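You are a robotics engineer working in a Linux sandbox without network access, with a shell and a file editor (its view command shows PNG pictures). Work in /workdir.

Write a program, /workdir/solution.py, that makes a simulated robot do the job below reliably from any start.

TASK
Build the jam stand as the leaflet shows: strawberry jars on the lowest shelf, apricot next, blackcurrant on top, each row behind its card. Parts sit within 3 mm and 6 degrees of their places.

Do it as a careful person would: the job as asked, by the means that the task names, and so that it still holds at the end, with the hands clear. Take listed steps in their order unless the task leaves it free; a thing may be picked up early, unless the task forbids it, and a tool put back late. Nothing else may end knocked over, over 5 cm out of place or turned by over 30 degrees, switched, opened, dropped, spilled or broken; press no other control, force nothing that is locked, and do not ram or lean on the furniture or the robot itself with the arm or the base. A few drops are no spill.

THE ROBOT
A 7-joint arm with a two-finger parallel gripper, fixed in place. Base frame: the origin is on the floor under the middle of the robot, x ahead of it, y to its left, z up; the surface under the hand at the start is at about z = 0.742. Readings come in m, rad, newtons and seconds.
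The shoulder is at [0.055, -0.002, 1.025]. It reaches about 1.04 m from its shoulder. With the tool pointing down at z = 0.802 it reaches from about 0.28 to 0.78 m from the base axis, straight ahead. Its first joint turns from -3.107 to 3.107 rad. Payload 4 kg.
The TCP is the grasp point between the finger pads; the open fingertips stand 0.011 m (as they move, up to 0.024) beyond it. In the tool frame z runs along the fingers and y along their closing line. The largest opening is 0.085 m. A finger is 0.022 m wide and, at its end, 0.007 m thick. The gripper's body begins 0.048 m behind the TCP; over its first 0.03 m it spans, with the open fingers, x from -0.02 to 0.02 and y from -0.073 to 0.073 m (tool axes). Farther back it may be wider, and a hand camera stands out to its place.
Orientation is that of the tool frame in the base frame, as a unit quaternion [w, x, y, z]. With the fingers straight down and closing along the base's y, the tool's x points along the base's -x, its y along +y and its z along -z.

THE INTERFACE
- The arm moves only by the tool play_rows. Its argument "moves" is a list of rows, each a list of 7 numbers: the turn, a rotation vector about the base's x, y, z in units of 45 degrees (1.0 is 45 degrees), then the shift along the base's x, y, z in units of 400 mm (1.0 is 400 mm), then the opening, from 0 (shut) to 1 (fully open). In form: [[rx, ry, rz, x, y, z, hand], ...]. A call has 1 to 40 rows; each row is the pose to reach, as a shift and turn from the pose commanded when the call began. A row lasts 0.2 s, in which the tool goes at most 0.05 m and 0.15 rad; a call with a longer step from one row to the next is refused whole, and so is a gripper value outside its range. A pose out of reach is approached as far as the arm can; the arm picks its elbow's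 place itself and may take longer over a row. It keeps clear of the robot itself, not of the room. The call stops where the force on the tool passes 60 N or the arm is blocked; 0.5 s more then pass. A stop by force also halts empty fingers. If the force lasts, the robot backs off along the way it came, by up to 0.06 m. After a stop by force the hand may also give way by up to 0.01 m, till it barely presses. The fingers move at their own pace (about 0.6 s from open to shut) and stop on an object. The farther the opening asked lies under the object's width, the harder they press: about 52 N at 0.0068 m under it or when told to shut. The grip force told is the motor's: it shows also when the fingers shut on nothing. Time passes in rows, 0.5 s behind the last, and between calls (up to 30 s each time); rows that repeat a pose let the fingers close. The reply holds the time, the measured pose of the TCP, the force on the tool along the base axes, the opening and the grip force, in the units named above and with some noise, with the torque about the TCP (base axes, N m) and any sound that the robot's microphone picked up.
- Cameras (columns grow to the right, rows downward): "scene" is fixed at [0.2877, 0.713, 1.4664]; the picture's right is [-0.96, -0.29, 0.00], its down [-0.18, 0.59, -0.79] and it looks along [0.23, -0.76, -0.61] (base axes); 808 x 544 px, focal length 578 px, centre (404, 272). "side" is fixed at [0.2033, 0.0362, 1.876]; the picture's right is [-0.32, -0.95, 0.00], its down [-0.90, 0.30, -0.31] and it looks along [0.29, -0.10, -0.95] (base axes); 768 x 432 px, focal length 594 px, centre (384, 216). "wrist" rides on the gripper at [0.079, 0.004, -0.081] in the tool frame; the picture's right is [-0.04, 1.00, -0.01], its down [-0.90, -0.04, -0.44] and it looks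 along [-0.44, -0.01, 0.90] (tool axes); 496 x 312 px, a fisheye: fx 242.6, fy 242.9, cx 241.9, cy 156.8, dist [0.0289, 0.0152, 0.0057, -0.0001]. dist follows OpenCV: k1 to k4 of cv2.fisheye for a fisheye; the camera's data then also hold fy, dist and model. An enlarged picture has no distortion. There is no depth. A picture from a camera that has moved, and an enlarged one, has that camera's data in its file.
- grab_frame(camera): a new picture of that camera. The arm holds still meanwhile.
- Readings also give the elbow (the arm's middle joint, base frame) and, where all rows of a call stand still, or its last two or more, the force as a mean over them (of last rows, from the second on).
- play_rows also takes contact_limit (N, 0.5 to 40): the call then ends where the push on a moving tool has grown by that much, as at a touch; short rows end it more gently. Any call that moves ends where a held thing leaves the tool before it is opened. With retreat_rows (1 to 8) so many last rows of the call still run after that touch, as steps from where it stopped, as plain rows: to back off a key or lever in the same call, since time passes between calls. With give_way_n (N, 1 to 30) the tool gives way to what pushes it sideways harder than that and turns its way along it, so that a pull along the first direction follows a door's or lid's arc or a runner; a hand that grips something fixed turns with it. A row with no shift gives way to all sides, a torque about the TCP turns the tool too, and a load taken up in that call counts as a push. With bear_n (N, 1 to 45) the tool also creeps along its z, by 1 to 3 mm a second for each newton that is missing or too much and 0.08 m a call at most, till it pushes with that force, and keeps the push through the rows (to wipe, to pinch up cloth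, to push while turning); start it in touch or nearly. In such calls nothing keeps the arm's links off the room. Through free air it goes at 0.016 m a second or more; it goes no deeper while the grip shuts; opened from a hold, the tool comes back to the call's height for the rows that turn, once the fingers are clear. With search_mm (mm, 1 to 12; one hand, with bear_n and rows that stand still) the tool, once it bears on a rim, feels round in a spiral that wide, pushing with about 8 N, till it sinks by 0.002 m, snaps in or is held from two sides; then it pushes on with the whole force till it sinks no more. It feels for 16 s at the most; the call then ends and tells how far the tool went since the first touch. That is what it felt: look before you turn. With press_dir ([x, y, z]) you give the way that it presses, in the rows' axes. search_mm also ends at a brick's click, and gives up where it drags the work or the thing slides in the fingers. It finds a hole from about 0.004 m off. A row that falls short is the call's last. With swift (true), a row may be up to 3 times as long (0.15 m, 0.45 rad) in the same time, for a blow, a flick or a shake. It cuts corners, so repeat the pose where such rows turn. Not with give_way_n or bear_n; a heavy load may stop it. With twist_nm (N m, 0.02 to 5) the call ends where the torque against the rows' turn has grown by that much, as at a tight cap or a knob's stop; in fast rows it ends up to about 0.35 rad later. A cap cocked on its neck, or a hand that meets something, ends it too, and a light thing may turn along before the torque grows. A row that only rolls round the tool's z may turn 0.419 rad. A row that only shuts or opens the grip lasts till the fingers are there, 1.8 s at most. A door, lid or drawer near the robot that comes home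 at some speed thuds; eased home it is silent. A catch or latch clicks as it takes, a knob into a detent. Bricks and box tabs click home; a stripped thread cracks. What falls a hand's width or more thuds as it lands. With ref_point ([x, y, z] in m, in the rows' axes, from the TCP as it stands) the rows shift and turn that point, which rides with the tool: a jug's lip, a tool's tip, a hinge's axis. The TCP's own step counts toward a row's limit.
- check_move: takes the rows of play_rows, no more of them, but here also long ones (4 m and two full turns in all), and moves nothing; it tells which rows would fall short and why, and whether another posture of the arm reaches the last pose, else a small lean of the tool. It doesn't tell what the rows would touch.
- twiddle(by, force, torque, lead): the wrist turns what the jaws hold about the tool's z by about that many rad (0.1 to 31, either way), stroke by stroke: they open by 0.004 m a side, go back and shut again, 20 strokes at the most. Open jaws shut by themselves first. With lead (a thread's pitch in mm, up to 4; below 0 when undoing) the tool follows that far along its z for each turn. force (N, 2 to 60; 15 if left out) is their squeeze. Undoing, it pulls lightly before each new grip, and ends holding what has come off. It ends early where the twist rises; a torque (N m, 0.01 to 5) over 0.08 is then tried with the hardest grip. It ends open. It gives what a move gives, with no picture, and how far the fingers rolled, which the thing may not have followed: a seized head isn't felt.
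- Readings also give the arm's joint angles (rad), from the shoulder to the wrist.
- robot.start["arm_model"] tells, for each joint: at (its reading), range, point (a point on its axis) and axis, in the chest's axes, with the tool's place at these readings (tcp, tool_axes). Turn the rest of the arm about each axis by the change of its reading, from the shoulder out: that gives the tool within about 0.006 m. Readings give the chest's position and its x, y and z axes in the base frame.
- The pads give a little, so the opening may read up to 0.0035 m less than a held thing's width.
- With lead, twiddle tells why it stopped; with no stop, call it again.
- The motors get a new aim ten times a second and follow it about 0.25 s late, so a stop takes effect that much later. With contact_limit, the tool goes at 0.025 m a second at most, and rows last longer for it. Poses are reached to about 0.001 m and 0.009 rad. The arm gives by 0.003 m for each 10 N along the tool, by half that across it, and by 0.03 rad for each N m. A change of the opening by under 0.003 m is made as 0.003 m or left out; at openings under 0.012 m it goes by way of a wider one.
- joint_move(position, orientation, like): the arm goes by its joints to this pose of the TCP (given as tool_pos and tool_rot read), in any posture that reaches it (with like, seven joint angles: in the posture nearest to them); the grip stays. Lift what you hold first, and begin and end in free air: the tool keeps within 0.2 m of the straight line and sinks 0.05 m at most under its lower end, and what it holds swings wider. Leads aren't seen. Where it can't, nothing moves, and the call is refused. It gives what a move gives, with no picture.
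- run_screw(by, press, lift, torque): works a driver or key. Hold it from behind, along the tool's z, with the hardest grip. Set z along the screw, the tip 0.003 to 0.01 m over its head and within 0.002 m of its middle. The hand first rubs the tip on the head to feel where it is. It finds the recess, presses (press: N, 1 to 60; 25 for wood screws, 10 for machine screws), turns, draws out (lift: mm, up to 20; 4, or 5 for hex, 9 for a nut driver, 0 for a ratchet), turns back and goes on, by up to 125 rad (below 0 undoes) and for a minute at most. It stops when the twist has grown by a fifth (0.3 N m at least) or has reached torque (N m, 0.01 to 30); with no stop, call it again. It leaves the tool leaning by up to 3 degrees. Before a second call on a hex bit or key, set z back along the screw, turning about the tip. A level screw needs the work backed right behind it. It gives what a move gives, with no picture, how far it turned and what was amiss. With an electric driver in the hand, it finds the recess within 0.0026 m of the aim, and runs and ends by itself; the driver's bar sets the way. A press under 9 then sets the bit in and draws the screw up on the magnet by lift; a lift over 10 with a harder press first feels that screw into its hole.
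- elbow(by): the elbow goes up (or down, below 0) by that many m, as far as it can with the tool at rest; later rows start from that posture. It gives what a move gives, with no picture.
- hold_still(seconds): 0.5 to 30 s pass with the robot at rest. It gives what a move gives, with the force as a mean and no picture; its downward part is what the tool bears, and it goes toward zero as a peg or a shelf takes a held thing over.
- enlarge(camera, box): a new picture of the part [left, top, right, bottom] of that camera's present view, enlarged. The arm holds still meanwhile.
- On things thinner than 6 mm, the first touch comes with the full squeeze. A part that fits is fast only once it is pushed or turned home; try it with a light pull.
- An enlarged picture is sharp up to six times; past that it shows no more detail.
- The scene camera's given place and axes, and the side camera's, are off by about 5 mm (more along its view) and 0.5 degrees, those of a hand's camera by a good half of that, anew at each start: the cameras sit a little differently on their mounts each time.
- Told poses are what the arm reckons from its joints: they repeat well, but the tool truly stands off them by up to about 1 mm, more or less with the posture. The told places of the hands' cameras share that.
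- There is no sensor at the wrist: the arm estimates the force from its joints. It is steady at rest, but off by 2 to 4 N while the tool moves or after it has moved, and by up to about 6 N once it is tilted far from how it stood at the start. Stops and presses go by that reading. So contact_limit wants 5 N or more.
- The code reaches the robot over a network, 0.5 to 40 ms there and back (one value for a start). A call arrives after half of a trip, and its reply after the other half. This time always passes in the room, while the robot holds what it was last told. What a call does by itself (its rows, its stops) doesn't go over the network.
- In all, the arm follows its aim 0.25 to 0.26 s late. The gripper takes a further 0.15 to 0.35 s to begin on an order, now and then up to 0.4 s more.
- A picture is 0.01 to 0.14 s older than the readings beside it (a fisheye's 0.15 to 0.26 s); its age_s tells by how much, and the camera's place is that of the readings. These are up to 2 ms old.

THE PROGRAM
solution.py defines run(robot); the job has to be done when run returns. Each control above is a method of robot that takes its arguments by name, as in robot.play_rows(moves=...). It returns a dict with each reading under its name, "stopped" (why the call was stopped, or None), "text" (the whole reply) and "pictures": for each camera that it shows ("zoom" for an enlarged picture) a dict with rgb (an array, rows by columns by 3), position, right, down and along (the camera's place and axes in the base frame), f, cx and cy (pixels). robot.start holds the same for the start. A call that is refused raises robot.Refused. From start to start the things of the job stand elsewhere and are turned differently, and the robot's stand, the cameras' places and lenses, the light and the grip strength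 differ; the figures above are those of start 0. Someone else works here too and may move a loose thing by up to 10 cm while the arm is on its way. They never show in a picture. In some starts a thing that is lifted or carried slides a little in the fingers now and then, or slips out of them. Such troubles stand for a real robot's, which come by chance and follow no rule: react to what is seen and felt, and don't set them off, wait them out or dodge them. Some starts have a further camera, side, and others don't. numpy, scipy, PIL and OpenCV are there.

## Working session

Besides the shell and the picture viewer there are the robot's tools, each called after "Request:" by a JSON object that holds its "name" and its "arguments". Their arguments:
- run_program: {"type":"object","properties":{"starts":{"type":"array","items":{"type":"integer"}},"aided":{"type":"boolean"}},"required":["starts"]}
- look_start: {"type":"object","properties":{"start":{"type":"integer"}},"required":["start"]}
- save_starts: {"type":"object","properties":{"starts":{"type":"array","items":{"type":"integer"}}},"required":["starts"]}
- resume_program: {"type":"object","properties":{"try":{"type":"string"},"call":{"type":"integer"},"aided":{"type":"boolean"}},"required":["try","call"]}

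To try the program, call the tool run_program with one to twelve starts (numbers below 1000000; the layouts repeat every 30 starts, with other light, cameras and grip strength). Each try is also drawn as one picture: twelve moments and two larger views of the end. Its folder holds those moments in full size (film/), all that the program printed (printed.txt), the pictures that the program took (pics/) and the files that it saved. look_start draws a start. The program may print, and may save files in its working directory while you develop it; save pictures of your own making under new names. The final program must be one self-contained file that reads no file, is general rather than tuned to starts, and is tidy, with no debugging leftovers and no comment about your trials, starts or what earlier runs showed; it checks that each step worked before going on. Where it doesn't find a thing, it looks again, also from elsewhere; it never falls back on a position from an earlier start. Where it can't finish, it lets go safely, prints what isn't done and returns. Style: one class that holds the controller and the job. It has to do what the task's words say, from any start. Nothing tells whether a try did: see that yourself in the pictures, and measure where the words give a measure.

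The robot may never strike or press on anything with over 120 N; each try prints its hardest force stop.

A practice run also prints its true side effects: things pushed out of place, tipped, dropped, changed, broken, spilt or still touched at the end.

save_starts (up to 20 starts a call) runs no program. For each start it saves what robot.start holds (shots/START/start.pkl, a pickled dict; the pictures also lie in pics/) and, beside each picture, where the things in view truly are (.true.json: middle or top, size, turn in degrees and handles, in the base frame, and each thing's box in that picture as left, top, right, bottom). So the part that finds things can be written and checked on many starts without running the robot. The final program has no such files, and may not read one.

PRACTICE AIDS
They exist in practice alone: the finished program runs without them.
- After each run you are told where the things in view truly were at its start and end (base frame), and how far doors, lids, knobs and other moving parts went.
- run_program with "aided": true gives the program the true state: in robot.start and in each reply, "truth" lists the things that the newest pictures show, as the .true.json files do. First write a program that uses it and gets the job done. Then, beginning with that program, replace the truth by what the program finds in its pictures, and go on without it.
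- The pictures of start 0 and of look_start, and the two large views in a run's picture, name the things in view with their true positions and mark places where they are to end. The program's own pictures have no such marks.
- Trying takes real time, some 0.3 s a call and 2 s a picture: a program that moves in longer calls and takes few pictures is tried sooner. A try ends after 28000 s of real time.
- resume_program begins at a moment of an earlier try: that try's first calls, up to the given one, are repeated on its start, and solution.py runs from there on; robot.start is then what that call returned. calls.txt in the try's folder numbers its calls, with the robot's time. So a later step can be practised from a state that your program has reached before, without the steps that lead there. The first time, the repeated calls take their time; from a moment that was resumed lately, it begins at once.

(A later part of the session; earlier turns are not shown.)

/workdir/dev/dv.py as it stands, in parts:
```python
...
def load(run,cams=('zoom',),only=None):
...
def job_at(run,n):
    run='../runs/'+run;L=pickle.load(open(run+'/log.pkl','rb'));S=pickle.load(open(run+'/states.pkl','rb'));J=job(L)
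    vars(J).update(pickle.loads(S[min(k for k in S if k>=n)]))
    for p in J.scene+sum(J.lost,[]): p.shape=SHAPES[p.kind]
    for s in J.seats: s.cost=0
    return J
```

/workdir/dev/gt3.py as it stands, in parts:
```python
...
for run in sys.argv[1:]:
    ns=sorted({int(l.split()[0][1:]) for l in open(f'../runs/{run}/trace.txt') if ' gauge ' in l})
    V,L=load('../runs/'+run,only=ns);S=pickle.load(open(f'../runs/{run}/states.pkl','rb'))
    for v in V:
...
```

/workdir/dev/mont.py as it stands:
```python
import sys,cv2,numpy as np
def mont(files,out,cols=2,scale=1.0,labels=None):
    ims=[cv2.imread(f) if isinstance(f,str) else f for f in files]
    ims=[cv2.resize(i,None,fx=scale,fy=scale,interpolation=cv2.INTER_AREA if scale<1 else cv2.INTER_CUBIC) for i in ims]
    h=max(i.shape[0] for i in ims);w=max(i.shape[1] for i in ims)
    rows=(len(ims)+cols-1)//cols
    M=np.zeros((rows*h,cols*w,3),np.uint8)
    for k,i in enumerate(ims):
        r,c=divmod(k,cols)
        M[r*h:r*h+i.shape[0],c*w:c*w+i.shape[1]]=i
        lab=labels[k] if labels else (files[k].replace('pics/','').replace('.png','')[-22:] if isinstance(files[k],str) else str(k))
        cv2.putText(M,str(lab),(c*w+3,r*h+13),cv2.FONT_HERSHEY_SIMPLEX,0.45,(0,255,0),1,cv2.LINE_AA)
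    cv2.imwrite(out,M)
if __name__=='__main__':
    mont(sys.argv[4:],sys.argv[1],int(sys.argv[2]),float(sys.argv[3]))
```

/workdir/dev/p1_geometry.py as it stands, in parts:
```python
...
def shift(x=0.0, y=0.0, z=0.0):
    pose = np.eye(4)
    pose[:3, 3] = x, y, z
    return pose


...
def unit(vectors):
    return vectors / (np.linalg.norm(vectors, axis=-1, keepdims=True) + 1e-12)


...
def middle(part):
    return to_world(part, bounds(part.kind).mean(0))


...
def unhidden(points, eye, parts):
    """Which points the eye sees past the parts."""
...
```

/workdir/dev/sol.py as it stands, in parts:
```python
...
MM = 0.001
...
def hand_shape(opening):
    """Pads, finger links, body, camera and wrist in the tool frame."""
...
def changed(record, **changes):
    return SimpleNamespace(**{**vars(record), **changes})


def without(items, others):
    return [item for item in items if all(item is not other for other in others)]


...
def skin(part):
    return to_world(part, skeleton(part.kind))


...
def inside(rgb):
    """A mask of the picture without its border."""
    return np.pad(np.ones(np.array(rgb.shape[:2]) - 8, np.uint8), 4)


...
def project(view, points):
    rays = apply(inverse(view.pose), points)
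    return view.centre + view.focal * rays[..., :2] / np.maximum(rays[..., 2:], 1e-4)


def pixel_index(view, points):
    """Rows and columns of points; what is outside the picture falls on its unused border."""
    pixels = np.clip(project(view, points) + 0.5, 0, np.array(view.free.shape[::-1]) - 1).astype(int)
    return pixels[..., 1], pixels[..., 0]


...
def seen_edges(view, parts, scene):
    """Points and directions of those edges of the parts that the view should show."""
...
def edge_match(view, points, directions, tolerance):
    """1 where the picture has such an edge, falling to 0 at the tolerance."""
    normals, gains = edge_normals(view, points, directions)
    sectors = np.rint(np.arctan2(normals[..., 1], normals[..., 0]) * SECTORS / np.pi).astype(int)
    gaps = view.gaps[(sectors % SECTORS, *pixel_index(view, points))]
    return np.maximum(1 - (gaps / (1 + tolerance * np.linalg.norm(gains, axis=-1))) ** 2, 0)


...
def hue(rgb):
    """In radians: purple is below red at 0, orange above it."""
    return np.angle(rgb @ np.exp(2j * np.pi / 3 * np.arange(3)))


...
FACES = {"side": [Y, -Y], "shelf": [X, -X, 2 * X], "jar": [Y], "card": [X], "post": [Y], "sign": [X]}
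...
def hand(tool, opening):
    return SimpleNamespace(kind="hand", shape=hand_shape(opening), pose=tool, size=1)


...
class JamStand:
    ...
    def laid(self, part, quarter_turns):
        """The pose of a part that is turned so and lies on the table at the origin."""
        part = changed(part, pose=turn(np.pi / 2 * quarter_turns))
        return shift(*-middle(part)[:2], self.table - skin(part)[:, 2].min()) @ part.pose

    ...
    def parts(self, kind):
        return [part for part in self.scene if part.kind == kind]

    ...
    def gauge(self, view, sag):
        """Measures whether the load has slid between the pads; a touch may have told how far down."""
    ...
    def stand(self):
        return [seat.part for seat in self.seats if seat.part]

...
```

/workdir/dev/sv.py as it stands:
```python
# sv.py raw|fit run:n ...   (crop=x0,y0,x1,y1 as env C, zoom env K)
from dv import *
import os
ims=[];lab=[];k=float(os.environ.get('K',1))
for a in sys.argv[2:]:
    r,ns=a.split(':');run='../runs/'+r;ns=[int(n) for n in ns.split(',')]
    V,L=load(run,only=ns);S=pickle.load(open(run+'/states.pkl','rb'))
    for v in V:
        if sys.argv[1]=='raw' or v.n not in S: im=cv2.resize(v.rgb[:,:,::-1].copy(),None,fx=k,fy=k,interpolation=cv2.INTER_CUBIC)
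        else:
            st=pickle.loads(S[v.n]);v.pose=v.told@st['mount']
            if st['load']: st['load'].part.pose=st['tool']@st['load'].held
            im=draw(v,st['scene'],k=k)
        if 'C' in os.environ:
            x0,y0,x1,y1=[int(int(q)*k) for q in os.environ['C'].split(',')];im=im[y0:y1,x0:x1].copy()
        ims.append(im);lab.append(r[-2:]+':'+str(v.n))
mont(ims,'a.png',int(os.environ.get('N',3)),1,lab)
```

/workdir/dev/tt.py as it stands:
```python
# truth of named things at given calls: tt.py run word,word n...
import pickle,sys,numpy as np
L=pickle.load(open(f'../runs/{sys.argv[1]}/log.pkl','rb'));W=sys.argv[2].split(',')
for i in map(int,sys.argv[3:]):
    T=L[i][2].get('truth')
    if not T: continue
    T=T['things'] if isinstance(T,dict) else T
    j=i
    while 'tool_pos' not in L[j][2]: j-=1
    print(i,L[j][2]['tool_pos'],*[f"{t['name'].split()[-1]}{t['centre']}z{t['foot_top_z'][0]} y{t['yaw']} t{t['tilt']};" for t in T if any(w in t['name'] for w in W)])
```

```bash
cd /workdir/dev; export OMP_NUM_THREADS=1 OPENBLAS_NUM_THREADS=1; cat o1.txt o2.txt | grep -v -E "^(jar|post)"; python3 rep.py 016 | grep -v "can't get" | cut -c1-130 | awk 'NR<=75'
```

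```text
shelf 4359s lS lS X(r0.54 g55) lS luS luS lS lS lS X(r0.50 g74) luS lS lS lS oX(r0.65 g18) lS luS X(r0.50 g18) lS oX(r0.54 g126)
card 2904s luS X(r0.83 g79) uS uS X(r0.66 g12) lS ooX(r0.83 g25) uS X(r0.79 g30) lS luS luS oooX(r0.78 g3) luS ooX(r0.61 g1) X(r0.60 g12) luS luS X(r0.54 g40) uS
== 016_start16
   165 jar gauge 0.47 0.81 [ 0.07 0.16 2.04 -0.96 -28.31 -0.09]
   202 jar stop stopped in row 3: the held thing left the tool; the commande [-0.
   202 TROUBLE the jar is not in the hand as it should be
   230 locate jar 1 0.35 [-2.07 0.24 -0.16]
   236 locate jar 1 0.41 [-0.35 -0.03 0.09]
   236 search jar 8 0.7 196 [433 165 769] [0 -0 1]
   242 search jar 2 0.85 147 [433 165 769] [0 -0 1]
   411 card blackcurrant seat cost 9.38 [-30.41   0.    29.43] pitch 1
   420 card stop stopped in row 3: the held thing left the tool; the commande [-0.
   420 TROUBLE the card is not in the hand as it should be
   447 locate card 1 0.42 [-2.23 -2.36 -6.25]
   453 locate card 1 0.58 [ 1.46 -6.05 -22.05]
   456 locate card 1 0.43 [ 2.65 -16.15 191.99]
   456 TROUBLE the card is no longer where it was
   481 locate card 1 0.31 [ 4.98 8.05 -163.14]
   487 locate card 1 0.41 [ 7.42 7.9 65.29]
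   487 search card 8 0.83 44 [883 27 765] [0.12 -0.12 -0.99]
   493 search card 2 0.66 77 [912 42 763] [0 -0 -1]
   519 locate post 1 0.43 [-0.36 0.31 -0. ]
   525 locate post 1 0.47 [ 0.48 -0.6 0. ]
   531 locate card 1 0.34 [-21.55 -5.76 228.54]
   537 locate card 1 0.45 [-12.73 -15.59 28.21]
   537 search card 8 0.52 28 [893 21 763] [0 -0 -1]
   543 search card 2 0.63 70 [920 38 763] [0 -0 -1]
   568 locate post 1 0.4 [-1.22 -0.3 -0. ]
   574 locate post 1 0.43 [-0.25 -1.06 0. ]
   580 locate card 1 0.4 [-20.87 -22.46 56.53]
   586 locate card 1 0.36 [-19.7 -17.05 263.47]
   586 search card 8 0.44 18 [898 15 763] [0 -0 -1]
   592 search card 2 0.53 57 [953 6 763] [-0 0 -1]
   617 locate post 1 0.38 [-1.59 -0.58 -0. ]
   623 locate post 1 0.39 [-0.27 -1.1 0. ]
   629 locate card 1 0.36 [-19.01 -23.02 63.01]
   635 locate card 1 0.45 [-12.54 -15.76 20.6 ]
   635 search card 8 0.42 5 [934 -17 763] [-0 -0 1]
   641 search card 2 0.66 75 [927 -22 766] [0.37 -0.55 0.75]
   641 card blackcurrant seat cost 11.96 [26.48  0.   29.43] pitch 27
   644 locate card 1 0.55 [-15.91 -20.59 -16.51]
   651 TROUBLE the card is not in the hand as it should be
   678 locate card 1 0.45 [ 3.01 -21.61 -250.34]
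   684 locate card 1 0.59 [ 2.08 5.19 246.28]
   687 locate card 1 0.53 [-18.43 -19.08 69.37]
   695 TROUBLE the card is not in the hand as it should be
   722 locate card 1 0.39 [ -13.96 17.45 -202.77]
   728 locate card 1 0.59 [ 3.35 12.69 -61.11]
   731 locate card 1 0.55 [-13.41 -15.59 2.31]
   736 TROUBLE the card is not in the hand as it should be
   770 locate card 1 0.4 [ 7.9 12.65 -201.06]
   776 locate card 1 0.38 [ 13.6 7.02 -60.88]
   776 search card 8 0.43 26 [490 -57 763] [0 0 -1]
   782 search card 2 0.4 17 [536 -100 763] [-0 0 -1]
   788 search card 2 0.54 36 [721 -74 765] [0.16 0.03 0.99]
   791 locate card 1 0.41 [-4.56 4.6 73.58]
   796 TROUBLE the card is not in the hand as it should be
   824 locate post 1 0.42 [ -1.74 0.26 -35.74]
   830 locate post 1 0.4 [ 0.72 -1.04 0. ]
   836 locate card 1 0.3 [ -8. -5.81 114.84]
   842 locate card 1 0.43 [-22.53 -22.52 -6.1 ]
   842 search card 8
   842 TROUBLE a card was not found
   868 search card 8 0.51 32 [173 112 770] [-0.16 0.4 -0.9]
   874 search card 2 0.47 34 [234 135 763] [0 -0 1]
   880 search card 2 0.42 16 [326 396 787] [-0 -0 -1]
   906 locate post 1 0.35 [ -1.64 -1.61 -78.86]
   912 locate post 1 0.46 [ 0.24 -1.25 0. ]
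   918 locate card 1 0.47 [ 2.02 3.04 -1.56]
   924 locate card 1 0.81 [ -4.53 19.86 -18.73]
   949 locate post 1 0.4 [-1.16 -0.52 -0. ]
   955 locate post 1 0.5 [ -0.22 -1.25 -78.79]
   961 locate card 1 0.49 [ -0.16 0.41 -32.34]
   pokes: []
== 016_start18
   325 card apricot seat cost 14.96 [28.24  0.   29.21] pitch 10
   345 card blackcurrant seat cost 11.84 [-28.24   0.    29.21] pitch 1
```

```bash
cd /workdir/dev; export OMP_NUM_THREADS=1 OPENBLAS_NUM_THREADS=1; python3 rep.py 016_start22 016_start26 016_start29 | cut -c1-110; python3 rep.py 016_start28 | cut -c1-110 | head -12;  python3 tt.py 016_start16 card 419 420 422 447 | cut -c1-260; N=4 K=.55 python3 sv.py fit 016_start16:450,453,490,493
```

```text
== 016_start22
   64 side gauge 0.53 0.84 [-0.49 -0.1 5.23 -1.39 4.45 -1.38]
   184 jar gauge 0.52 0.78 [-0.58 -0.13 3.52 1.24 -0.91 0.01]
   392 post gauge 0.63 0.71 [ -6.84 0.21 -2.46 -2.74 -41.84 -0.02]
   407 post gauge 0.68 0.7 [ -8.45 -0.14 1.64 0.47 -43.33 0.05]
   419 locate post 1 0.65 [ 5.97 3.01 -125.98]
   419 TROUBLE the post does not sit right
   444 locate post 1 0.47 [-0.54 -0.22 0. ]
   450 locate post 1 0.49 [-1.58 -3.03 7.34]
   450 search post 8 0.53 37 [589 130 827] [0.1 0 0.99]
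   456 search post 2 0.39 8 [588 130 827] [0.1 0 0.99]
   pokes: [('card', 312, 3), ('post', 377, 8)]
== 016_start26
   24 side None seat cost 15.78 [ 0.   59.61 75.5 ] pitch 20
   383 card blackcurrant seat cost 9.33 [-30.8   0.   29.8] pitch 20
   497 locate card 1 0.76 [-0.15 -3.73 -4.1 ]
   pokes: []
== 016_start29
   213 locate jar 1 0.08 [0.02 0.3 0. ]
   213 TROUBLE the jar is no longer where it was
   239 locate jar 1 0.07 [ 4.31 -10.6 270.74]
   245 locate jar 1 0.03 [ 0.36 1.33 -0. ]
   245 search jar 8 0.68 180 [582 55 755] [0 -0 1]
   251 search jar 2 0.85 131 [582 55 757] [0.01 0 1]
   402 card blackcurrant seat cost 16.13 [31.86  0.   30.84] pitch 20
   pokes: [('post', 424, 2)]
== 016_start28
   210 jar gauge 0.74 0.81 [ 3.3 -0.15 -0.14 0.25 39.48 -0.36]
   415 post gauge 0.63 0.73 [-10.33 -0.39 -2.69 1.75 -64.95 -0.15]
   418 post gauge 0.75 0.82 [ 9.56 0.05 0.51 -0.55 75.95 0.01]
   436 post stop stopped in row 4: the held thing left the tool; the commande [-0.
   438 TROUBLE the post is not in the hand as it should be
   465 locate post 1 0.45 [ 0.82 -0.33 -0.26]
   471 locate post 1 0.15 [ 7.8 5.95 -73.82]
   471 search post 8 0.59 42 [568 -173 816] [0 0 1]
   477 search post 2 0.59 44 [611 -243 741] [1 0 0]
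   477 TROUBLE the hand can't get at the post
   503 locate post 1 0.74 [-15.44 5.36 -7.74]
419 [0.737, 0.2561, 0.8011] card[0.322, 0.421, 0.804]z0.791 y118.0 t0; card[0.376, 0.448, 0.832]z0.818 y-62.0 t0;
420 [0.7371, 0.2565, 0.8309] card[0.322, 0.421, 0.804]z0.791 y118.0 t0; card[0.376, 0.448, 0.832]z0.818 y-62.0 t0;
422 [0.7367, 0.2561, 0.8617] card[0.322, 0.421, 0.804]z0.791 y118.0 t0; card[0.376, 0.448, 0.832]z0.818 y-62.0 t0;
447 [0.673, 0.0924, 1.0798] card[0.322, 0.421, 0.804]z0.791 y118.0 t0; card[0.376, 0.448, 0.832]z0.818 y-62.0 t0;
```

View /workdir/dev/a.png

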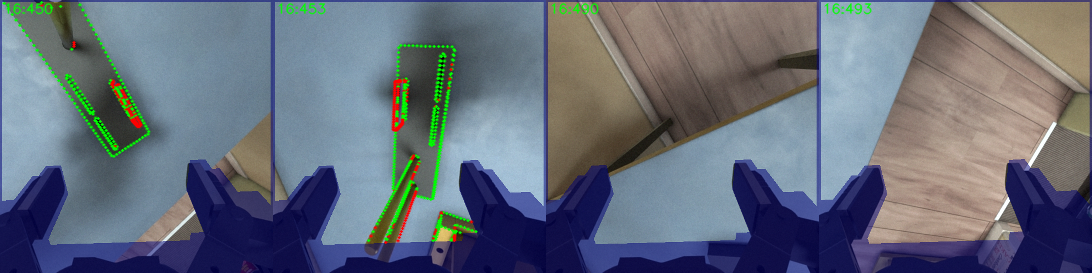

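```bash
cd /workdir/dev; export OMP_NUM_THREADS=1 OPENBLAS_NUM_THREADS=1; sed -n '/^\[411 /,/^\[447 /p' ../runs/016_start16/trace.txt | head -9 | cut -c1-150; python3 - <<'E'
from dv import *
V,L=load('../runs/016_start16',only=[414,435,438,441,444,447,921,924]+list(range(423,448)))
print([v.n for v in V])
for i in range(415,423):
    n,kw,r=L[i]
    if 'tool_pos' in r: print(i,n,r['tool_pos'],r['grip_width'],r['contact_force'],r.get('sound'))
V=[v for v in V if v.n in (414,435,438,441,444,447,921,924)]
mont([v.rgb[:,:,::-1].copy() for v in V],'a.png',4,.55,[str(v.n) for v in V])
E
```

```text
[411 676s]   locate base 16 0.88 [ 0.01 -0.23 -0.41]
[411 676s]   locate card 1 0.83 [-0.22  0.01  1.4 ]
[411 676s] card blackcurrant seat cost 9.38 [-30.41   0.    29.43] pitch 1
[414 686s]   locate card 1 0.88 [ -0.14  -0.5  -12.72]
[416 692s]   trim [0.02 0.11 0.04 0.01 0.34 0.37] [0.02 0.11 0.04]
[419 695s]   closed 4.1 3.7 [-0.04 -0.54 -0.36  0.11  2.99  3.25]
[420 696s]   stop stopped in row 3: the held thing left the tool; the commande [-0.32  0.08 -0.58  2.35  1.66  3.35]
[420 696s] TROUBLE the card is not in the hand as it should be
[447 730s]   locate base 17 0.72 [-0.15  0.54  0.96]
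[414, 426, 429, 432, 435, 438, 441, 444, 447, 921, 924]
415 play_rows [0.7372, 0.2561, 0.8186] 0.0199 [0.5, -0.6, 0.9] None
416 hold_still [0.7375, 0.2565, 0.8194] 0.0199 [0.6, -0.8, 0.6] None
417 play_rows [0.7368, 0.256, 0.8006] 0.0199 [1.5, -0.1, -2.0] None
418 play_rows [0.737, 0.2561, 0.8011] 0.0041 [2.2, -0.7, -1.4] None
419 hold_still [0.737, 0.2561, 0.8011] 0.0041 [1.9, -0.7, -1.4] None
420 play_rows [0.7371, 0.2565, 0.8309] 0.0 [1.0, -0.8, -0.7] None
421 play_rows [0.7372, 0.2563, 0.8311] 0.0199 [1.3, -0.6, -0.4] None
422 play_rows [0.7367, 0.2561, 0.8617] 0.0199 [2.2, 2.0, -1.3] None
```

View /workdir/dev/a.png

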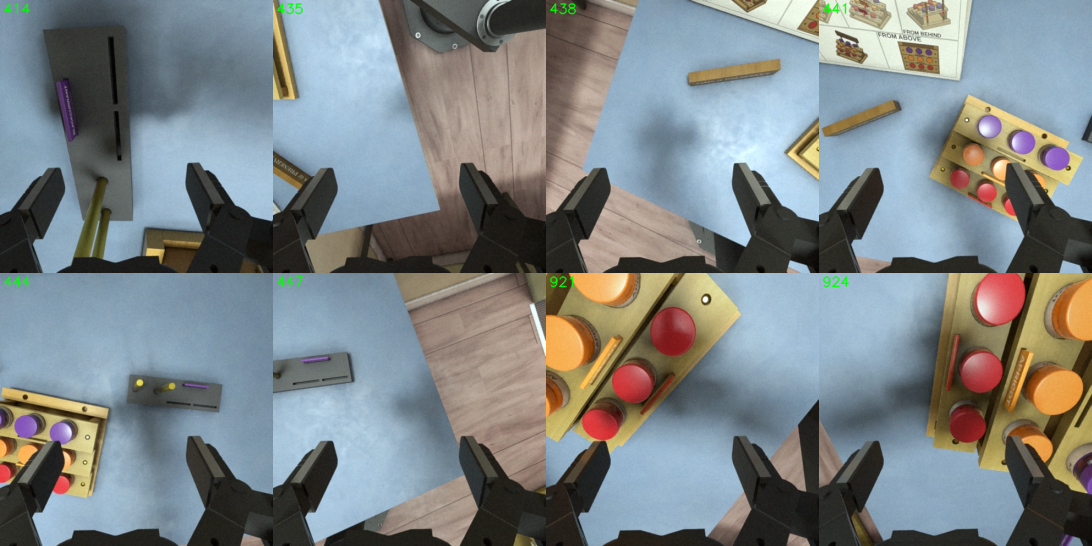

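```bash
cd /workdir/dev; export OMP_NUM_THREADS=1 OPENBLAS_NUM_THREADS=1; cat > zv.py <<'E'
# zv.py run:state:kind:n,n,n  -> crops round the loose part of that kind (pose from state), raw + overlay
from dv import *
ims=[];lab=[]
for a in sys.argv[1:]:
    run,s,kind,ns=a.split(':');J=job_at(run,int(s));V,L=load('../runs/'+run,only=[int(n) for n in ns.split(',')])
    p=without(J.parts(kind),J.stand())[0]
    for v in V:
        v.pose=v.told@J.mount;q=project(v,skin(p));c=(q.min(0)+q.max(0))/2;h=np.ptp(q,axis=0).max()/2*1.25+5;k=125/h
        im=cv2.warpAffine(v.rgb[:,:,::-1].copy(),np.array([[k,0,125-k*c[0]],[0,k,125-k*c[1]]]),(250,250),flags=cv2.INTER_CUBIC)
        im=np.uint8(255*(im/255)**.75)
        P,D=seen_edges(v,[p],J.scene);m=edge_match(v,P,D,MM)
        for u,mm in zip(project(v,P),m): cv2.circle(im,tuple(int(x) for x in((u-c)*k+125)*8),5,(0,255,0) if mm>.5 else (0,0,255),-1,cv2.LINE_AA,3)
        ims.append(im);lab.append('%d %.2f'%(v.n,m.mean()))
mont(ims,'a.png',min(len(ims),4),1,lab)
E
python3 zv.py 016_start16:426:card:444,447,450,453 016_start28:444:post:462,465,468,471
```

```text
/workdir/dev/zv.py:13: RuntimeWarning: Mean of empty slice.
  ims.append(im);lab.append('%d %.2f'%(v.n,m.mean()))
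numpy/_core/_methods.py:144: RuntimeWarning: invalid value encountered in scalar divide
  ret = ret.dtype.type(ret / rcount)
```

View /workdir/dev/a.png

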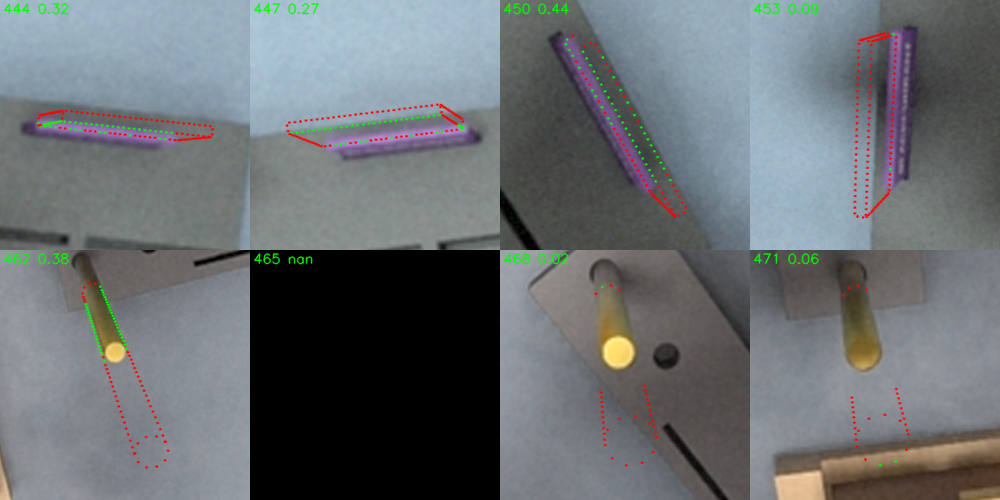

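```bash
cd /workdir/dev; awk -F'[[ ]' '$2>=377 && $2<=500' ../runs/016_start22/trace.txt | grep -v -E "stop stopped|trim|hues|locate (base|rack|card|jar|sign)" | sed 's/  */ /g' | cut -c1-100; python3 tt.py 016_start22 post 385 392 396 407 412 419 444 | cut -c1-150; grep -h -A6 " post None seat cost" ../runs/016*/trace.txt | grep gauge | sed 's/  */ /g' | cut -c1-60 | awk '{print $4,$5}' | tr '\n' ';'
```

```text
[377 595s] post None seat cost 1.46 [ 0. 0. 124.85] pitch 1
[380 600s] locate post 1 0.72 [ 0.28 -0.19 0. ]
[385 608s] closed 11.2 11.3 [0.08 0.06 0.12 4.06 1.89 3.88]
[389 612s] gauge 0.73 0.73 [-0. -0. 0. 0. 0. 0.]
[392 618s] gauge 0.63 0.71 [ -6.84 0.21 -2.46 -2.74 -41.84 -0.02]
[395 624s] poke (0.0, 0.0) err [-0.57 0.28 25.07 2.95 2.43 -0.48]
[397 627s] poke (0.0, -1.2) err [ 0.31 0.72 24.77 2.95 2.43 -0.48]
[399 630s] poke (0.0, 1.2) err [-1.19 0.78 25.07 2.95 2.43 -0.48]
[401 632s] poke (-1.2, 0.0) err [-0.81 -0.17 24.87 2.95 2.43 -0.48]
[403 635s] poke (1.2, 0.0) err [-0.52 1.92 24.77 2.95 2.43 -0.48]
[407 638s] gauge 0.68 0.7 [ -8.45 -0.14 1.64 0.47 -43.33 0.05]
[410 644s] poke (0.0, 0.0) err [-0.53 0.3 22.61 -1.05 2.87 1.04]
[412 647s] poke (0.0, -1.2) err [ 0.68 -0.05 22.61 -1.72 0.98 1.07]
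[414 653s] poke (0.0, 1.2) err [-4.4 1.38 -8.01 4.18 11.61 0.81]
[419 658s] locate post 1 0.65 [ 5.97 3.01 -125.98]
[419 658s] TROUBLE the post does not sit right
[444 691s] locate post 1 0.77 [-0.16 0.13 -0. ]
[444 691s] locate post 1 0.47 [-0.54 -0.22 0. ]
[450 715s] locate post 1 0.49 [-1.58 -3.03 7.34]
[450 715s] search post 8 (np.float64(0.53), 37, [589.0, 130.0, 827.0], [0.1, 0.0, 0.99]) (np.float64
[456 738s] search post 2 (np.float64(0.39), 8, [588.0, 130.0, 827.0], [0.1, 0.0, 0.99]) (np.float64(
[456 738s] post None seat cost 1.52 [ 0. 0. 124.85] pitch 6
[459 750s] locate post 1 0.75 [ -0.1 -0.88 -26.35]
[464 758s] closed 11.2 11.3 [ 0.09 -0.56 -0.23 1.25 0.51 -3.61]
[468 761s] gauge 0.79 0.79 [ 0. -0. 0. -0. 0. 0.]
[471 764s] gauge 0.78 0.78 [ 0. 0. 0. -0. -0. 0.]
[476 774s] poke (0.0, 0.0) err [ 0.62 0.07 -1.41 -3.7 0.11 -0.13]
[481 779s] locate post 1 0.81 [0.96 0.85 0. ]
[481 779s] post None seat cost 1.28 [ 0. 0. 124.85] pitch 1
[484 784s] locate post 1 0.75 [ 0.47 0.13 -0. ]
[489 791s] closed 11.2 11.3 [-0.34 -0.13 0.52 2.07 3.97 1.12]
[493 795s] gauge 0.8 0.8 [ 0. 0. -0. -0. -0. -0.]
[496 798s] gauge 0.79 0.79 [ 0. 0. -0. 0. -0. -0.]
[499 807s] poke (0.0, 0.0) err [-0.27 -0.35 0.07 -2.63 -3.85 -2.74]
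385 [0.6327, -0.1785, 0.8897] post[0.634, -0.131, 0.833]z0.753 y46.0 t0; post[0.632, -0.178, 0.833]z0.753 y-160.0 t0;
392 [0.6198, 0.1426, 0.941] post[0.634, -0.131, 0.833]z0.753 y46.0 t0; post[0.619, 0.143, 0.884]z0.804 y-44.0 t0;
396 [0.578, 0.123, 0.9211] post[0.634, -0.131, 0.833]z0.753 y46.0 t0; post[0.579, 0.125, 0.865]z0.784 y-44.0 t2;
407 [0.6198, 0.1428, 0.9393] post[0.634, -0.131, 0.833]z0.753 y46.0 t0; post[0.621, 0.144, 0.883]z0.802 y-44.0 t2;
412 [0.5808, 0.125, 0.9151] post[0.634, -0.131, 0.833]z0.753 y46.0 t0; post[0.584, 0.128, 0.859]z0.778 y-44.0 t5;
419 [0.5828, 0.1264, 0.9463] post[0.634, -0.131, 0.833]z0.753 y46.0 t0; post[0.588, 0.13, 0.829]z0.748 y-44.0 t6;
444 [0.4997, 0.4374, 1.0804] post[0.634, -0.131, 0.833]z0.753 y46.0 t0; post[0.588, 0.13, 0.829]z0.748 y-44.0 t6;
0.82 0.82;0.76 0.76;0.85 0.85;0.77 0.77;0.73 0.73;0.63 0.71;0.79 0.79;0.78 0.78;0.8 0.8;0.79 0.79;0.82 0.82;0.85 0.85;0.76 0.76;0.63 0.73;0.75 0.82;0.67 0.67;0.72 0.72;0.7 0.7;0.78 0.78;0.65 0.65;
```

```bash
cd /workdir/dev; export OMP_NUM_THREADS=1 OPENBLAS_NUM_THREADS=1; cat > gv.py <<'E'
from dv import *
ims=[];lab=[]
for a in sys.argv[1:]:
    run,n=a.split(':');n=int(n);J=job_at(run,n);(v,),L=load('../runs/'+run,only=[n]);v.pose=v.told@J.mount;v.free=inside(v.rgb);p=J.load.part
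    for st in (0,1,2):
        if st==2: J.gauge(v,None)
        p.pose=J.tool@J.load.held;k=2;c=np.array([262,345])
        im=cv2.warpAffine(v.rgb[:,:,::-1].copy(),np.array([[k,0,90-k*c[0]],[0,k,300-k*c[1]]],float),(180,600),flags=cv2.INTER_CUBIC);im=np.uint8(255*(im/255)**.7)
        P,D=seen_edges(v,[p],[changed(hand(J.tool,0),shape=hand_shape(J.opening)[:-3])]);m=edge_match(v,P,D,MM)
        for u,mm in zip(project(v,P),m):
            if st: cv2.circle(im,tuple(int(x) for x in((u-c)*k+[90,300])*8),6,(0,255,0) if mm>.5 else (0,0,255),-1,cv2.LINE_AA,3)
        ims.append(im);lab.append('%d %.2f'%(v.n,m.mean()))
mont(ims,'a.png',len(ims),1,lab)
E
python3 gv.py 016_start22:392 016_start28:415
```

```text
  gauge 0.63 0.71 [ -6.837   0.207  -2.464  -2.736 -41.838  -0.021]
  gauge 0.63 0.73 [-10.333  -0.388  -2.694   1.748 -64.946  -0.151]
```

View /workdir/dev/a.png

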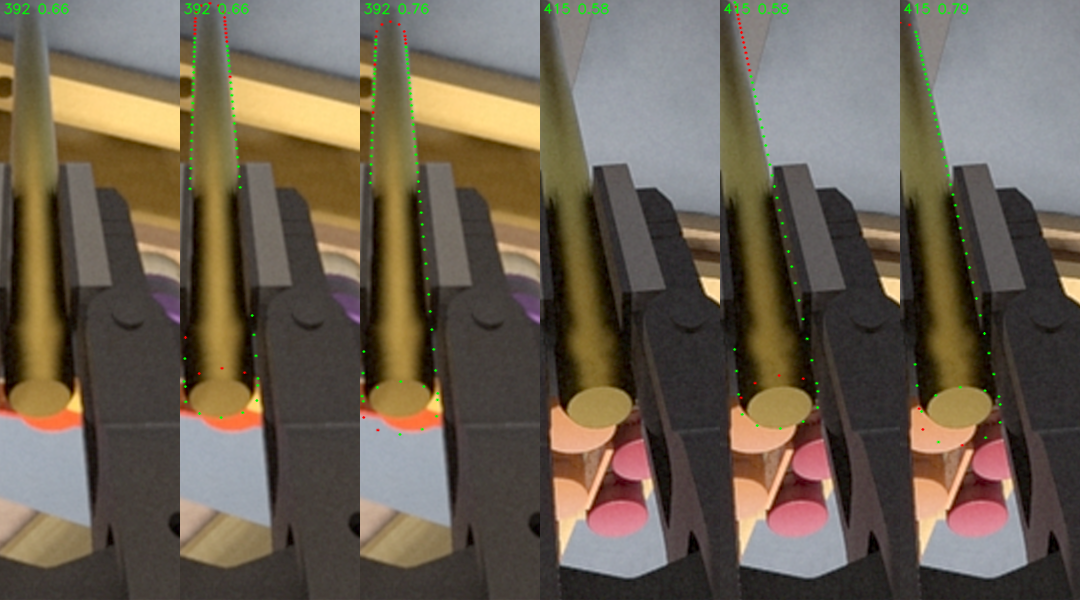

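```bash
cd /workdir/dev; export OMP_NUM_THREADS=1 OPENBLAS_NUM_THREADS=1; sed -n '/^SHAPES/,/^IN_RACK/p' p1_geometry.py; sed -n '/^def new_part/,/^$/p;/^def skeleton/,/^$/p;/^def skin/,/^$/p' p1_geometry.py; cat > ct.py <<'E'
from dv import *
import collections
def shades(part,views,scene):
    points,colours=(skin(part)+middle(part))/2,[np.zeros((1,3))]
    for view in views:
        shown=view.free[pixel_index(view,points)]>0
        shown&=unhidden(points,view.pose[:3,3],without(scene,[part]))
        colours.append(view.rgb[pixel_index(view,points[shown])])
    return unit(np.concatenate(colours)+5.)
R=collections.defaultdict(list);B=collections.defaultdict(list)
for run in sys.argv[1:]:
    S=pickle.load(open(f'../runs/{run}/states.pkl','rb'));ks=sorted(S);V,L=load('../runs/'+run,only=ks);V={v.n:v for v in V}
    J=job_at(run,next(q for q in ks if pickle.loads(S[q]).get('seats')));E=job_at(run,ks[-1])
    for v in V.values(): v.pose=v.told@J.mount
    T=[V[k] for k in ks[:8]];tint={}
    for p in J.scene: p.t=tint[p.kind,p.flavour]=np.median(shades(p,T,J.scene),0)
    print(run,*[k[0]+':'+' '.join('%s%.2f'%(p.flavour[0],hue(p.t)) for p in sorted(J.parts(k),key=lambda p:hue(p.t))) for k in('jar','card')])
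    for l in open(f'../runs/{run}/trace.txt'):
        if ' seat cost' in l:
            n=int(l.split()[0][1:]);k,f=l.split()[2:4];f=None if f=='None' else f;n=min(q for q in ks if q>n);K=job_at(run,n)
            p=min((p for p in without(K.parts(k),K.stand()) if p.flavour==f),key=lambda p:np.linalg.norm(middle(p)-K.tool[:3,3]))
            R[k].append(np.quantile(np.linalg.norm(shades(p,[V[n]],K.scene)-tint[k,f],axis=1),.3))
    for p in E.scene:
        if p.kind in FACES:
            R[p.kind+' end'].append(np.quantile(np.linalg.norm(shades(p,[V[k] for k in ks[-8:]],E.scene)-tint[p.kind,p.flavour],axis=1),.3))
            q=changed(p,pose=J.parts('jar')[0].pose@shift(z=-J.table)@J.laid(p,FACES[p.kind][0]))
            B[p.kind].append(np.quantile(np.linalg.norm(shades(q,[V[k] for k in ks[-8:]],E.scene)-tint[p.kind,p.flavour],axis=1),.3))
for k in sorted(R): print(k,np.quantile(R[k],[.5,.9,1]),np.quantile(B[k],[0,.1,.5]) if k in B else '')
E
python3 ct.py 016_start18 016_start22 016_start26 016_start29 013_start3 013_start4 013_start5 013_start6 013_start7 013_start9 012_start2 012_start8 011_start0 011_start1
```

```text
SHAPES = {
    "base": [box(-125, 125, -110, 110, 0, 18), box(-125, 125, 86, 110, 18, 32),
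             *(box(x - 8.15, x + 8.15, -98.85, 82.85, 8, 18, -1) for x in (-103, 103)),
             *(rod(x, 98, 6.5, 8, 32, -1) for x in (-70, 70))],
    "side": [*(box(-7.35, 7.35, 60 * i - 90, 60 * i - 30, 0, 30 + 28 * i) for i in range(3)),
             *(rod(0, 60 * i - 60, 4, 30 + 28 * i, 41 + 28 * i) for i in range(3))],
    "shelf": [box(-118, 118, -29.1, 29.1, 0, 14), box(-28.7, 28.7, -25.1, -19.9, 4, 14, -1),
              *(rod(x, 0, 4.7, 0, 14, -1) for x in (-103, 103)),
              *(rod(x, 5.5, 21, 5, 14, -1) for x in (-62, 0, 62))],
    "jar": [rod(0, 0, 18.6, 0, 30, 2), rod(0, 0, 19.8, 5.5, 19), rod(0, 0, 19.3, 30, 39.6)],
    "card": [box(-27.9, 27.9, -1.95, 1.95, 0, 28)],
    "post": [rod(0, 0, 6, 0, 170)],
    "sign": [box(-95, 95, -10.8, 10.8, 0, 42), *(rod(x, 0, 6.7, 0, 20, -1) for x in (-70, 70))],
    "rack": [box(-112.4, 112.4, -34, 34, 0, 22),
             *(rod(x, y, 6.7, z, 22, -1) if kind == "post" else
               box(x - 28.7, x + 28.7, y - 2.6, y + 2.6, z, 22, -1) for kind, (x, y, z) in IN_RACK)],
    "leaflet": [box(-210, 210, 0, 2, 0, 300)],
    "easel": [box(-210, 210, 0, 150, 0, 3)],
}
SHAPES = {kind: np.array(blocks) for kind, blocks in SHAPES.items()}


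def fingertip(opening):
    """How far the fingertips stand beyond the TCP; the fingers swing on 57.5 mm links."""
    return np.sqrt(0.0575 ** 2 - (opening / 2 - 0.0057) ** 2) - 0.0332


@functools.cache
def hand_shape(opening):
    """Pads, finger links, body, camera and wrist in the tool frame."""
    half, tip = opening / 2 / MM, fingertip(opening) / MM
    finger = np.array([box(-11, 11, half, half + 7.5, tip - 38, tip),
                       box(-8, 8, half + 7.5, half + 14.3, tip - 38, tip - 6),
                       box(-19.5, 19.5, half + 1, half + 14, tip - 52, tip - 38),
                       box(-14, 14, half + 14, half + 33, tip - 60, tip - 43),
                       box(-19.5, 19.5, half / 2 + 4, 70, -85, tip - 56)])
    return np.array([*finger, *(finger * [1, 1, 1, -1, 1, 1, 1, 1]),
                     box(-20, 20, -43, 43, -78, -48), rod(0, 0, 48, -340, -78),
                     box(62, 112, -24, 28, -120, -68), box(-62, 62, -24, 28, -135, -85)])


SHAPES["hand"] = hand_shape(FULL_OPENING)


def new_part(kind, pose, size):
    return SimpleNamespace(kind=kind, shape=SHAPES[kind], pose=pose, size=size,
                           hue=None, flavour=None, misses=0)


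def changed(record, **changes):
    return SimpleNamespace(**{**vars(record), **changes})


def without(items, others):
    return [item for item in items if all(item is not other for other in others)]


def to_local(part, points):
    return apply(inverse(part.pose), points) / part.size


def to_world(part, points):
    return apply(part.pose, np.asarray(points) * part.size)


def block_distances(shape, points):
    """Signed distances of points (rows) from the blocks (columns) of a shape."""
    offset = abs(points[:, None] - shape[:, 2:5])
    rods = shape[:, 0] > 0
    offset[:, rods, 0] = np.hypot(offset[:, rods, 0], offset[:, rods, 1])
    offset[:, rods, 1] = 0
    excess = offset - shape[:, 5:]
    return np.linalg.norm(np.maximum(excess, 0), axis=2) + np.minimum(excess.max(2), 0)


def material_between(shape, points, eye):
    """How much of the shape lies on the line from each point to the eye."""
    length = np.linalg.norm(eye - points, axis=1, keepdims=True)
    start = (points[:, None] - shape[:, 2:5]) / shape[:, 5:]
    way = ((eye - points) / length)[:, None] / shape[:, 5:] + 1e-9
    ends = np.stack([(-1 - start) / way, (1 - start) / way])
    enter, leave = ends.min(0).max(2), ends.max(0).min(2)
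    a, b, c = ((p * q)[..., :2].sum(2) for p, q in ((way, way), (way, start), (start, start)))
    root = np.sqrt(np.maximum(b * b - a * (c - 1), 0))
    rods = shape[:, 0] > 0
    enter = np.where(rods, np.maximum(enter, (-b - root) / a), enter)
    leave = np.where(rods, np.minimum(leave, (-b + root) / a), leave)
    return np.maximum(np.minimum(leave, length) - np.maximum(enter, 0), 0) @ shape[:, 1]


def block_edges(shape, step):
    """Samples on all edges of all blocks: point, direction and two ways across it."""
    samples = []
    for is_rod, _, *rest in shape:
        middle, half = np.reshape(rest, (2, 3))
        if is_rod:
            count = max(10, int(2 * np.pi * half[0] / step))
            for angle, end in itertools.product(np.arange(count) * 2 * np.pi / count, (-Z, Z)):
                out = np.cos(angle) * X + np.sin(angle) * Y
                samples.append([middle + half * (out + end), np.cross(Z, out), out, Z])
        else:
            for a, b, c in ((X, Y, Z), (Y, Z, X), (Z, X, Y)):
                count = int(2 * half @ a / step) + 1
                for t, u, v in itertools.product((2 * np.arange(count) + 1) / count - 1, (-b, b), (-c, c)):
                    samples.append([middle + half * (t * a + u + v), a, b, c])
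    return np.array(samples)


@functools.cache
def wireframe(kind):
    """Points and directions on a shape's true edges, and on its rods' axes with their radii."""
    shape = SHAPES[kind]
    step = np.clip(shape[:, 5:].max() / 20, 2 * MM, 8 * MM)
    points, directions, first, second = block_edges(shape[shape[:, 1] < 2], step).swapaxes(0, 1)
    filled = sum((block_distances(shape, points + a * first + b * second) < 0) @ shape[:, 1] > 0
                 for a, b in itertools.product((-0.6 * MM, 0.6 * MM), repeat=2))
    rows = np.c_[points, directions, np.zeros(len(points))][filled % 2 == 1].tolist()
    for _, _, x, y, z, radius, _, half in shape[(shape[:, :2] == 1).all(1)]:
        rows += [[x, y, height, *Z, hand * radius] for hand in (-1, 1)
                 for height in np.arange(z - half + step / 2, z + half, step)]
    return np.hsplit(np.array(rows), [3, 6])


def outline(part, eye):
    """Points and directions of a part's edges, with its rods' flanks as the eye sees them."""
    points, directions, radii = wireframe(part.kind)
    towards = (to_local(part, eye) - points) * [1, 1, 0]
    near = np.minimum(abs(radii) / (np.linalg.norm(towards, axis=1, keepdims=True) + 1e-9), 1)
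    towards = unit(towards)
    flank = abs(radii) * near * towards + radii * np.sqrt(1 - near ** 2) * np.cross(Z, towards)
    return to_world(part, points + flank), directions @ part.pose[:3, :3].T


@functools.cache
def skeleton(kind):
    """Points that span the whole of a shape."""
    shape = SHAPES[kind]
    return np.r_[wireframe(kind)[0], block_edges(shape[shape[:, 1] > 0], 10 * MM)[:, 0]]


def skin(part):
    return to_world(part, skeleton(part.kind))


@functools.cache
def bounds(kind):
    return np.percentile(skeleton(kind), (0, 100), axis=0)


def middle(part):
    return to_world(part, bounds(part.kind).mean(0))


def extent(part):
    """The radius of a ball round the part."""
    return np.linalg.norm(part.size * np.ptp(bounds(part.kind), axis=0)) / 2


def unhidden(points, eye, parts):
    """Which points the eye sees past the parts."""
    clear = np.ones(len(points), bool)
    rays = unit(points - eye)
    for part in parts:
        offset = middle(part) - eye
        near = clear & (offset @ offset - (rays @ offset) ** 2 < extent(part) ** 2)
        if near.any():
            depth = material_between(part.shape, to_local(part, points[near]), to_local(part, eye))
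            clear[near] = depth < 0.6 * MM
    return clear


def distance(part, points):
    """The least distance of the points from the part, with its hollows taken as filled."""
    solid = part.shape[part.shape[:, 1] > 0]
    return part.size * block_distances(solid, to_local(part, points)).min(initial=np.inf)


def overlap(parts, others):
    """Whether any of the parts reaches deep into the material of any of the others."""
    for pair in itertools.product(parts, others):
        if np.linalg.norm(middle(pair[0]) - middle(pair[1])) < extent(pair[0]) + extent(pair[1]):
            for a, b in (pair, pair[::-1]):
                gaps, solid = block_distances(a.shape, to_local(a, skin(b))), a.shape[:, 1] > 0
                if ((gaps[:, solid] < -3 * MM).any(1) & (gaps[:, ~solid] > 3 * MM).all(1)).any():
                    return True
    return False
def new_part(kind, pose, size):
    return SimpleNamespace(kind=kind, shape=SHAPES[kind], pose=pose, size=size,
                           hue=None, flavour=None, misses=0)

def skeleton(kind):
    """Points that span the whole of a shape."""
    shape = SHAPES[kind]
    return np.r_[wireframe(kind)[0], block_edges(shape[shape[:, 1] > 0], 10 * MM)[:, 0]]

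def skin(part):
    return to_world(part, skeleton(part.kind))

016_start18 j:b-1.52 b-1.52 b-1.50 s-0.02 s0.00 s0.01 a0.43 a0.46 a0.47 c:b-1.42 s0.14 a0.54
016_start22 j:b-1.25 b-1.20 b-1.17 s0.18 s0.19 s0.20 a0.55 a0.69 a0.71 c:b-1.23 s0.12 a0.40
016_start26 j:b-1.80 b-1.76 b-1.73 s-0.10 s-0.09 s-0.09 a0.51 a0.52 a0.54 c:b-1.79 s0.08 a0.61
016_start29 j:b-1.45 b-1.43 b-1.42 s-0.04 s-0.03 s-0.03 a0.41 a0.42 a0.42 c:b-1.33 s0.04 a0.42
013_start3 j:b-1.55 b-1.55 b-1.52 s-0.01 s0.01 s0.01 a0.48 a0.49 a0.51 c:b-1.39 s0.21 a0.64
013_start4 j:b-1.49 b-1.48 b-1.46 s-0.03 s-0.03 s-0.00 a0.44 a0.47 a0.47 c:b-1.43 s0.03 a0.47
013_start5 j:b-1.50 b-1.50 b-1.50 s0.02 s0.03 s0.03 a0.52 a0.64 a0.64 c:b-1.44 s0.14 a0.56
013_start6 j:b-1.47 b-1.45 b-1.41 s-0.07 s-0.07 s-0.06 a0.36 a0.36 a0.36 c:b-1.49 s-0.10 a0.30
013_start7 j:b-1.45 b-1.43 b-1.42 s0.06 s0.07 s0.07 a0.46 a0.49 a0.51 c:b-1.42 s0.15 a0.55
013_start9 j:b-1.37 b-1.37 b-1.33 s0.05 s0.06 s0.07 a0.46 a0.46 a0.47 c:b-1.23 s0.15 a0.49
012_start2 j:b-1.41 b-1.41 b-1.40 s-0.08 s-0.08 s-0.06 a0.40 a0.41 a0.43 c:b-1.15 s0.16 a0.53
012_start8 j:b-1.53 b-1.52 b-1.51 s0.14 s0.17 s0.17 a0.55 a0.60 a0.60 c:b-1.59 s0.07 a0.49
011_start0 j:b-1.44 b-1.44 b-1.42 s-0.01 s-0.00 s0.00 a0.51 a0.62 a0.65 c:b-1.32 s0.11 a0.58
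011_start1 j:b-1.43 b-1.43 b-1.43 s0.07 s0.08 s0.08 a0.52 a0.58 a0.59 c:b-1.44 s0.08 a0.44
card [0.082 0.137 0.205] [0.12  0.182 0.413]
card end [0.086 0.179 0.221] 
jar [0.047 0.111 0.504] [0.13  0.208 0.458]
jar end [0.042 0.08  0.109] 
post [0.048 0.09  0.107] [0.246 0.327 0.381]
post end [0.074 0.165 0.378] 
shelf [0.023 0.036 0.044] [0.258 0.283 0.319]
shelf end [0.02  0.036 0.06 ] 
side [0.071 0.116 0.127] [0.239 0.256 0.272]
side end [0.073 0.111 0.152] 
sign [0.05  0.075 0.083] [0.269 0.282 0.335]
sign end [0.028 0.039 0.05 ] 
```

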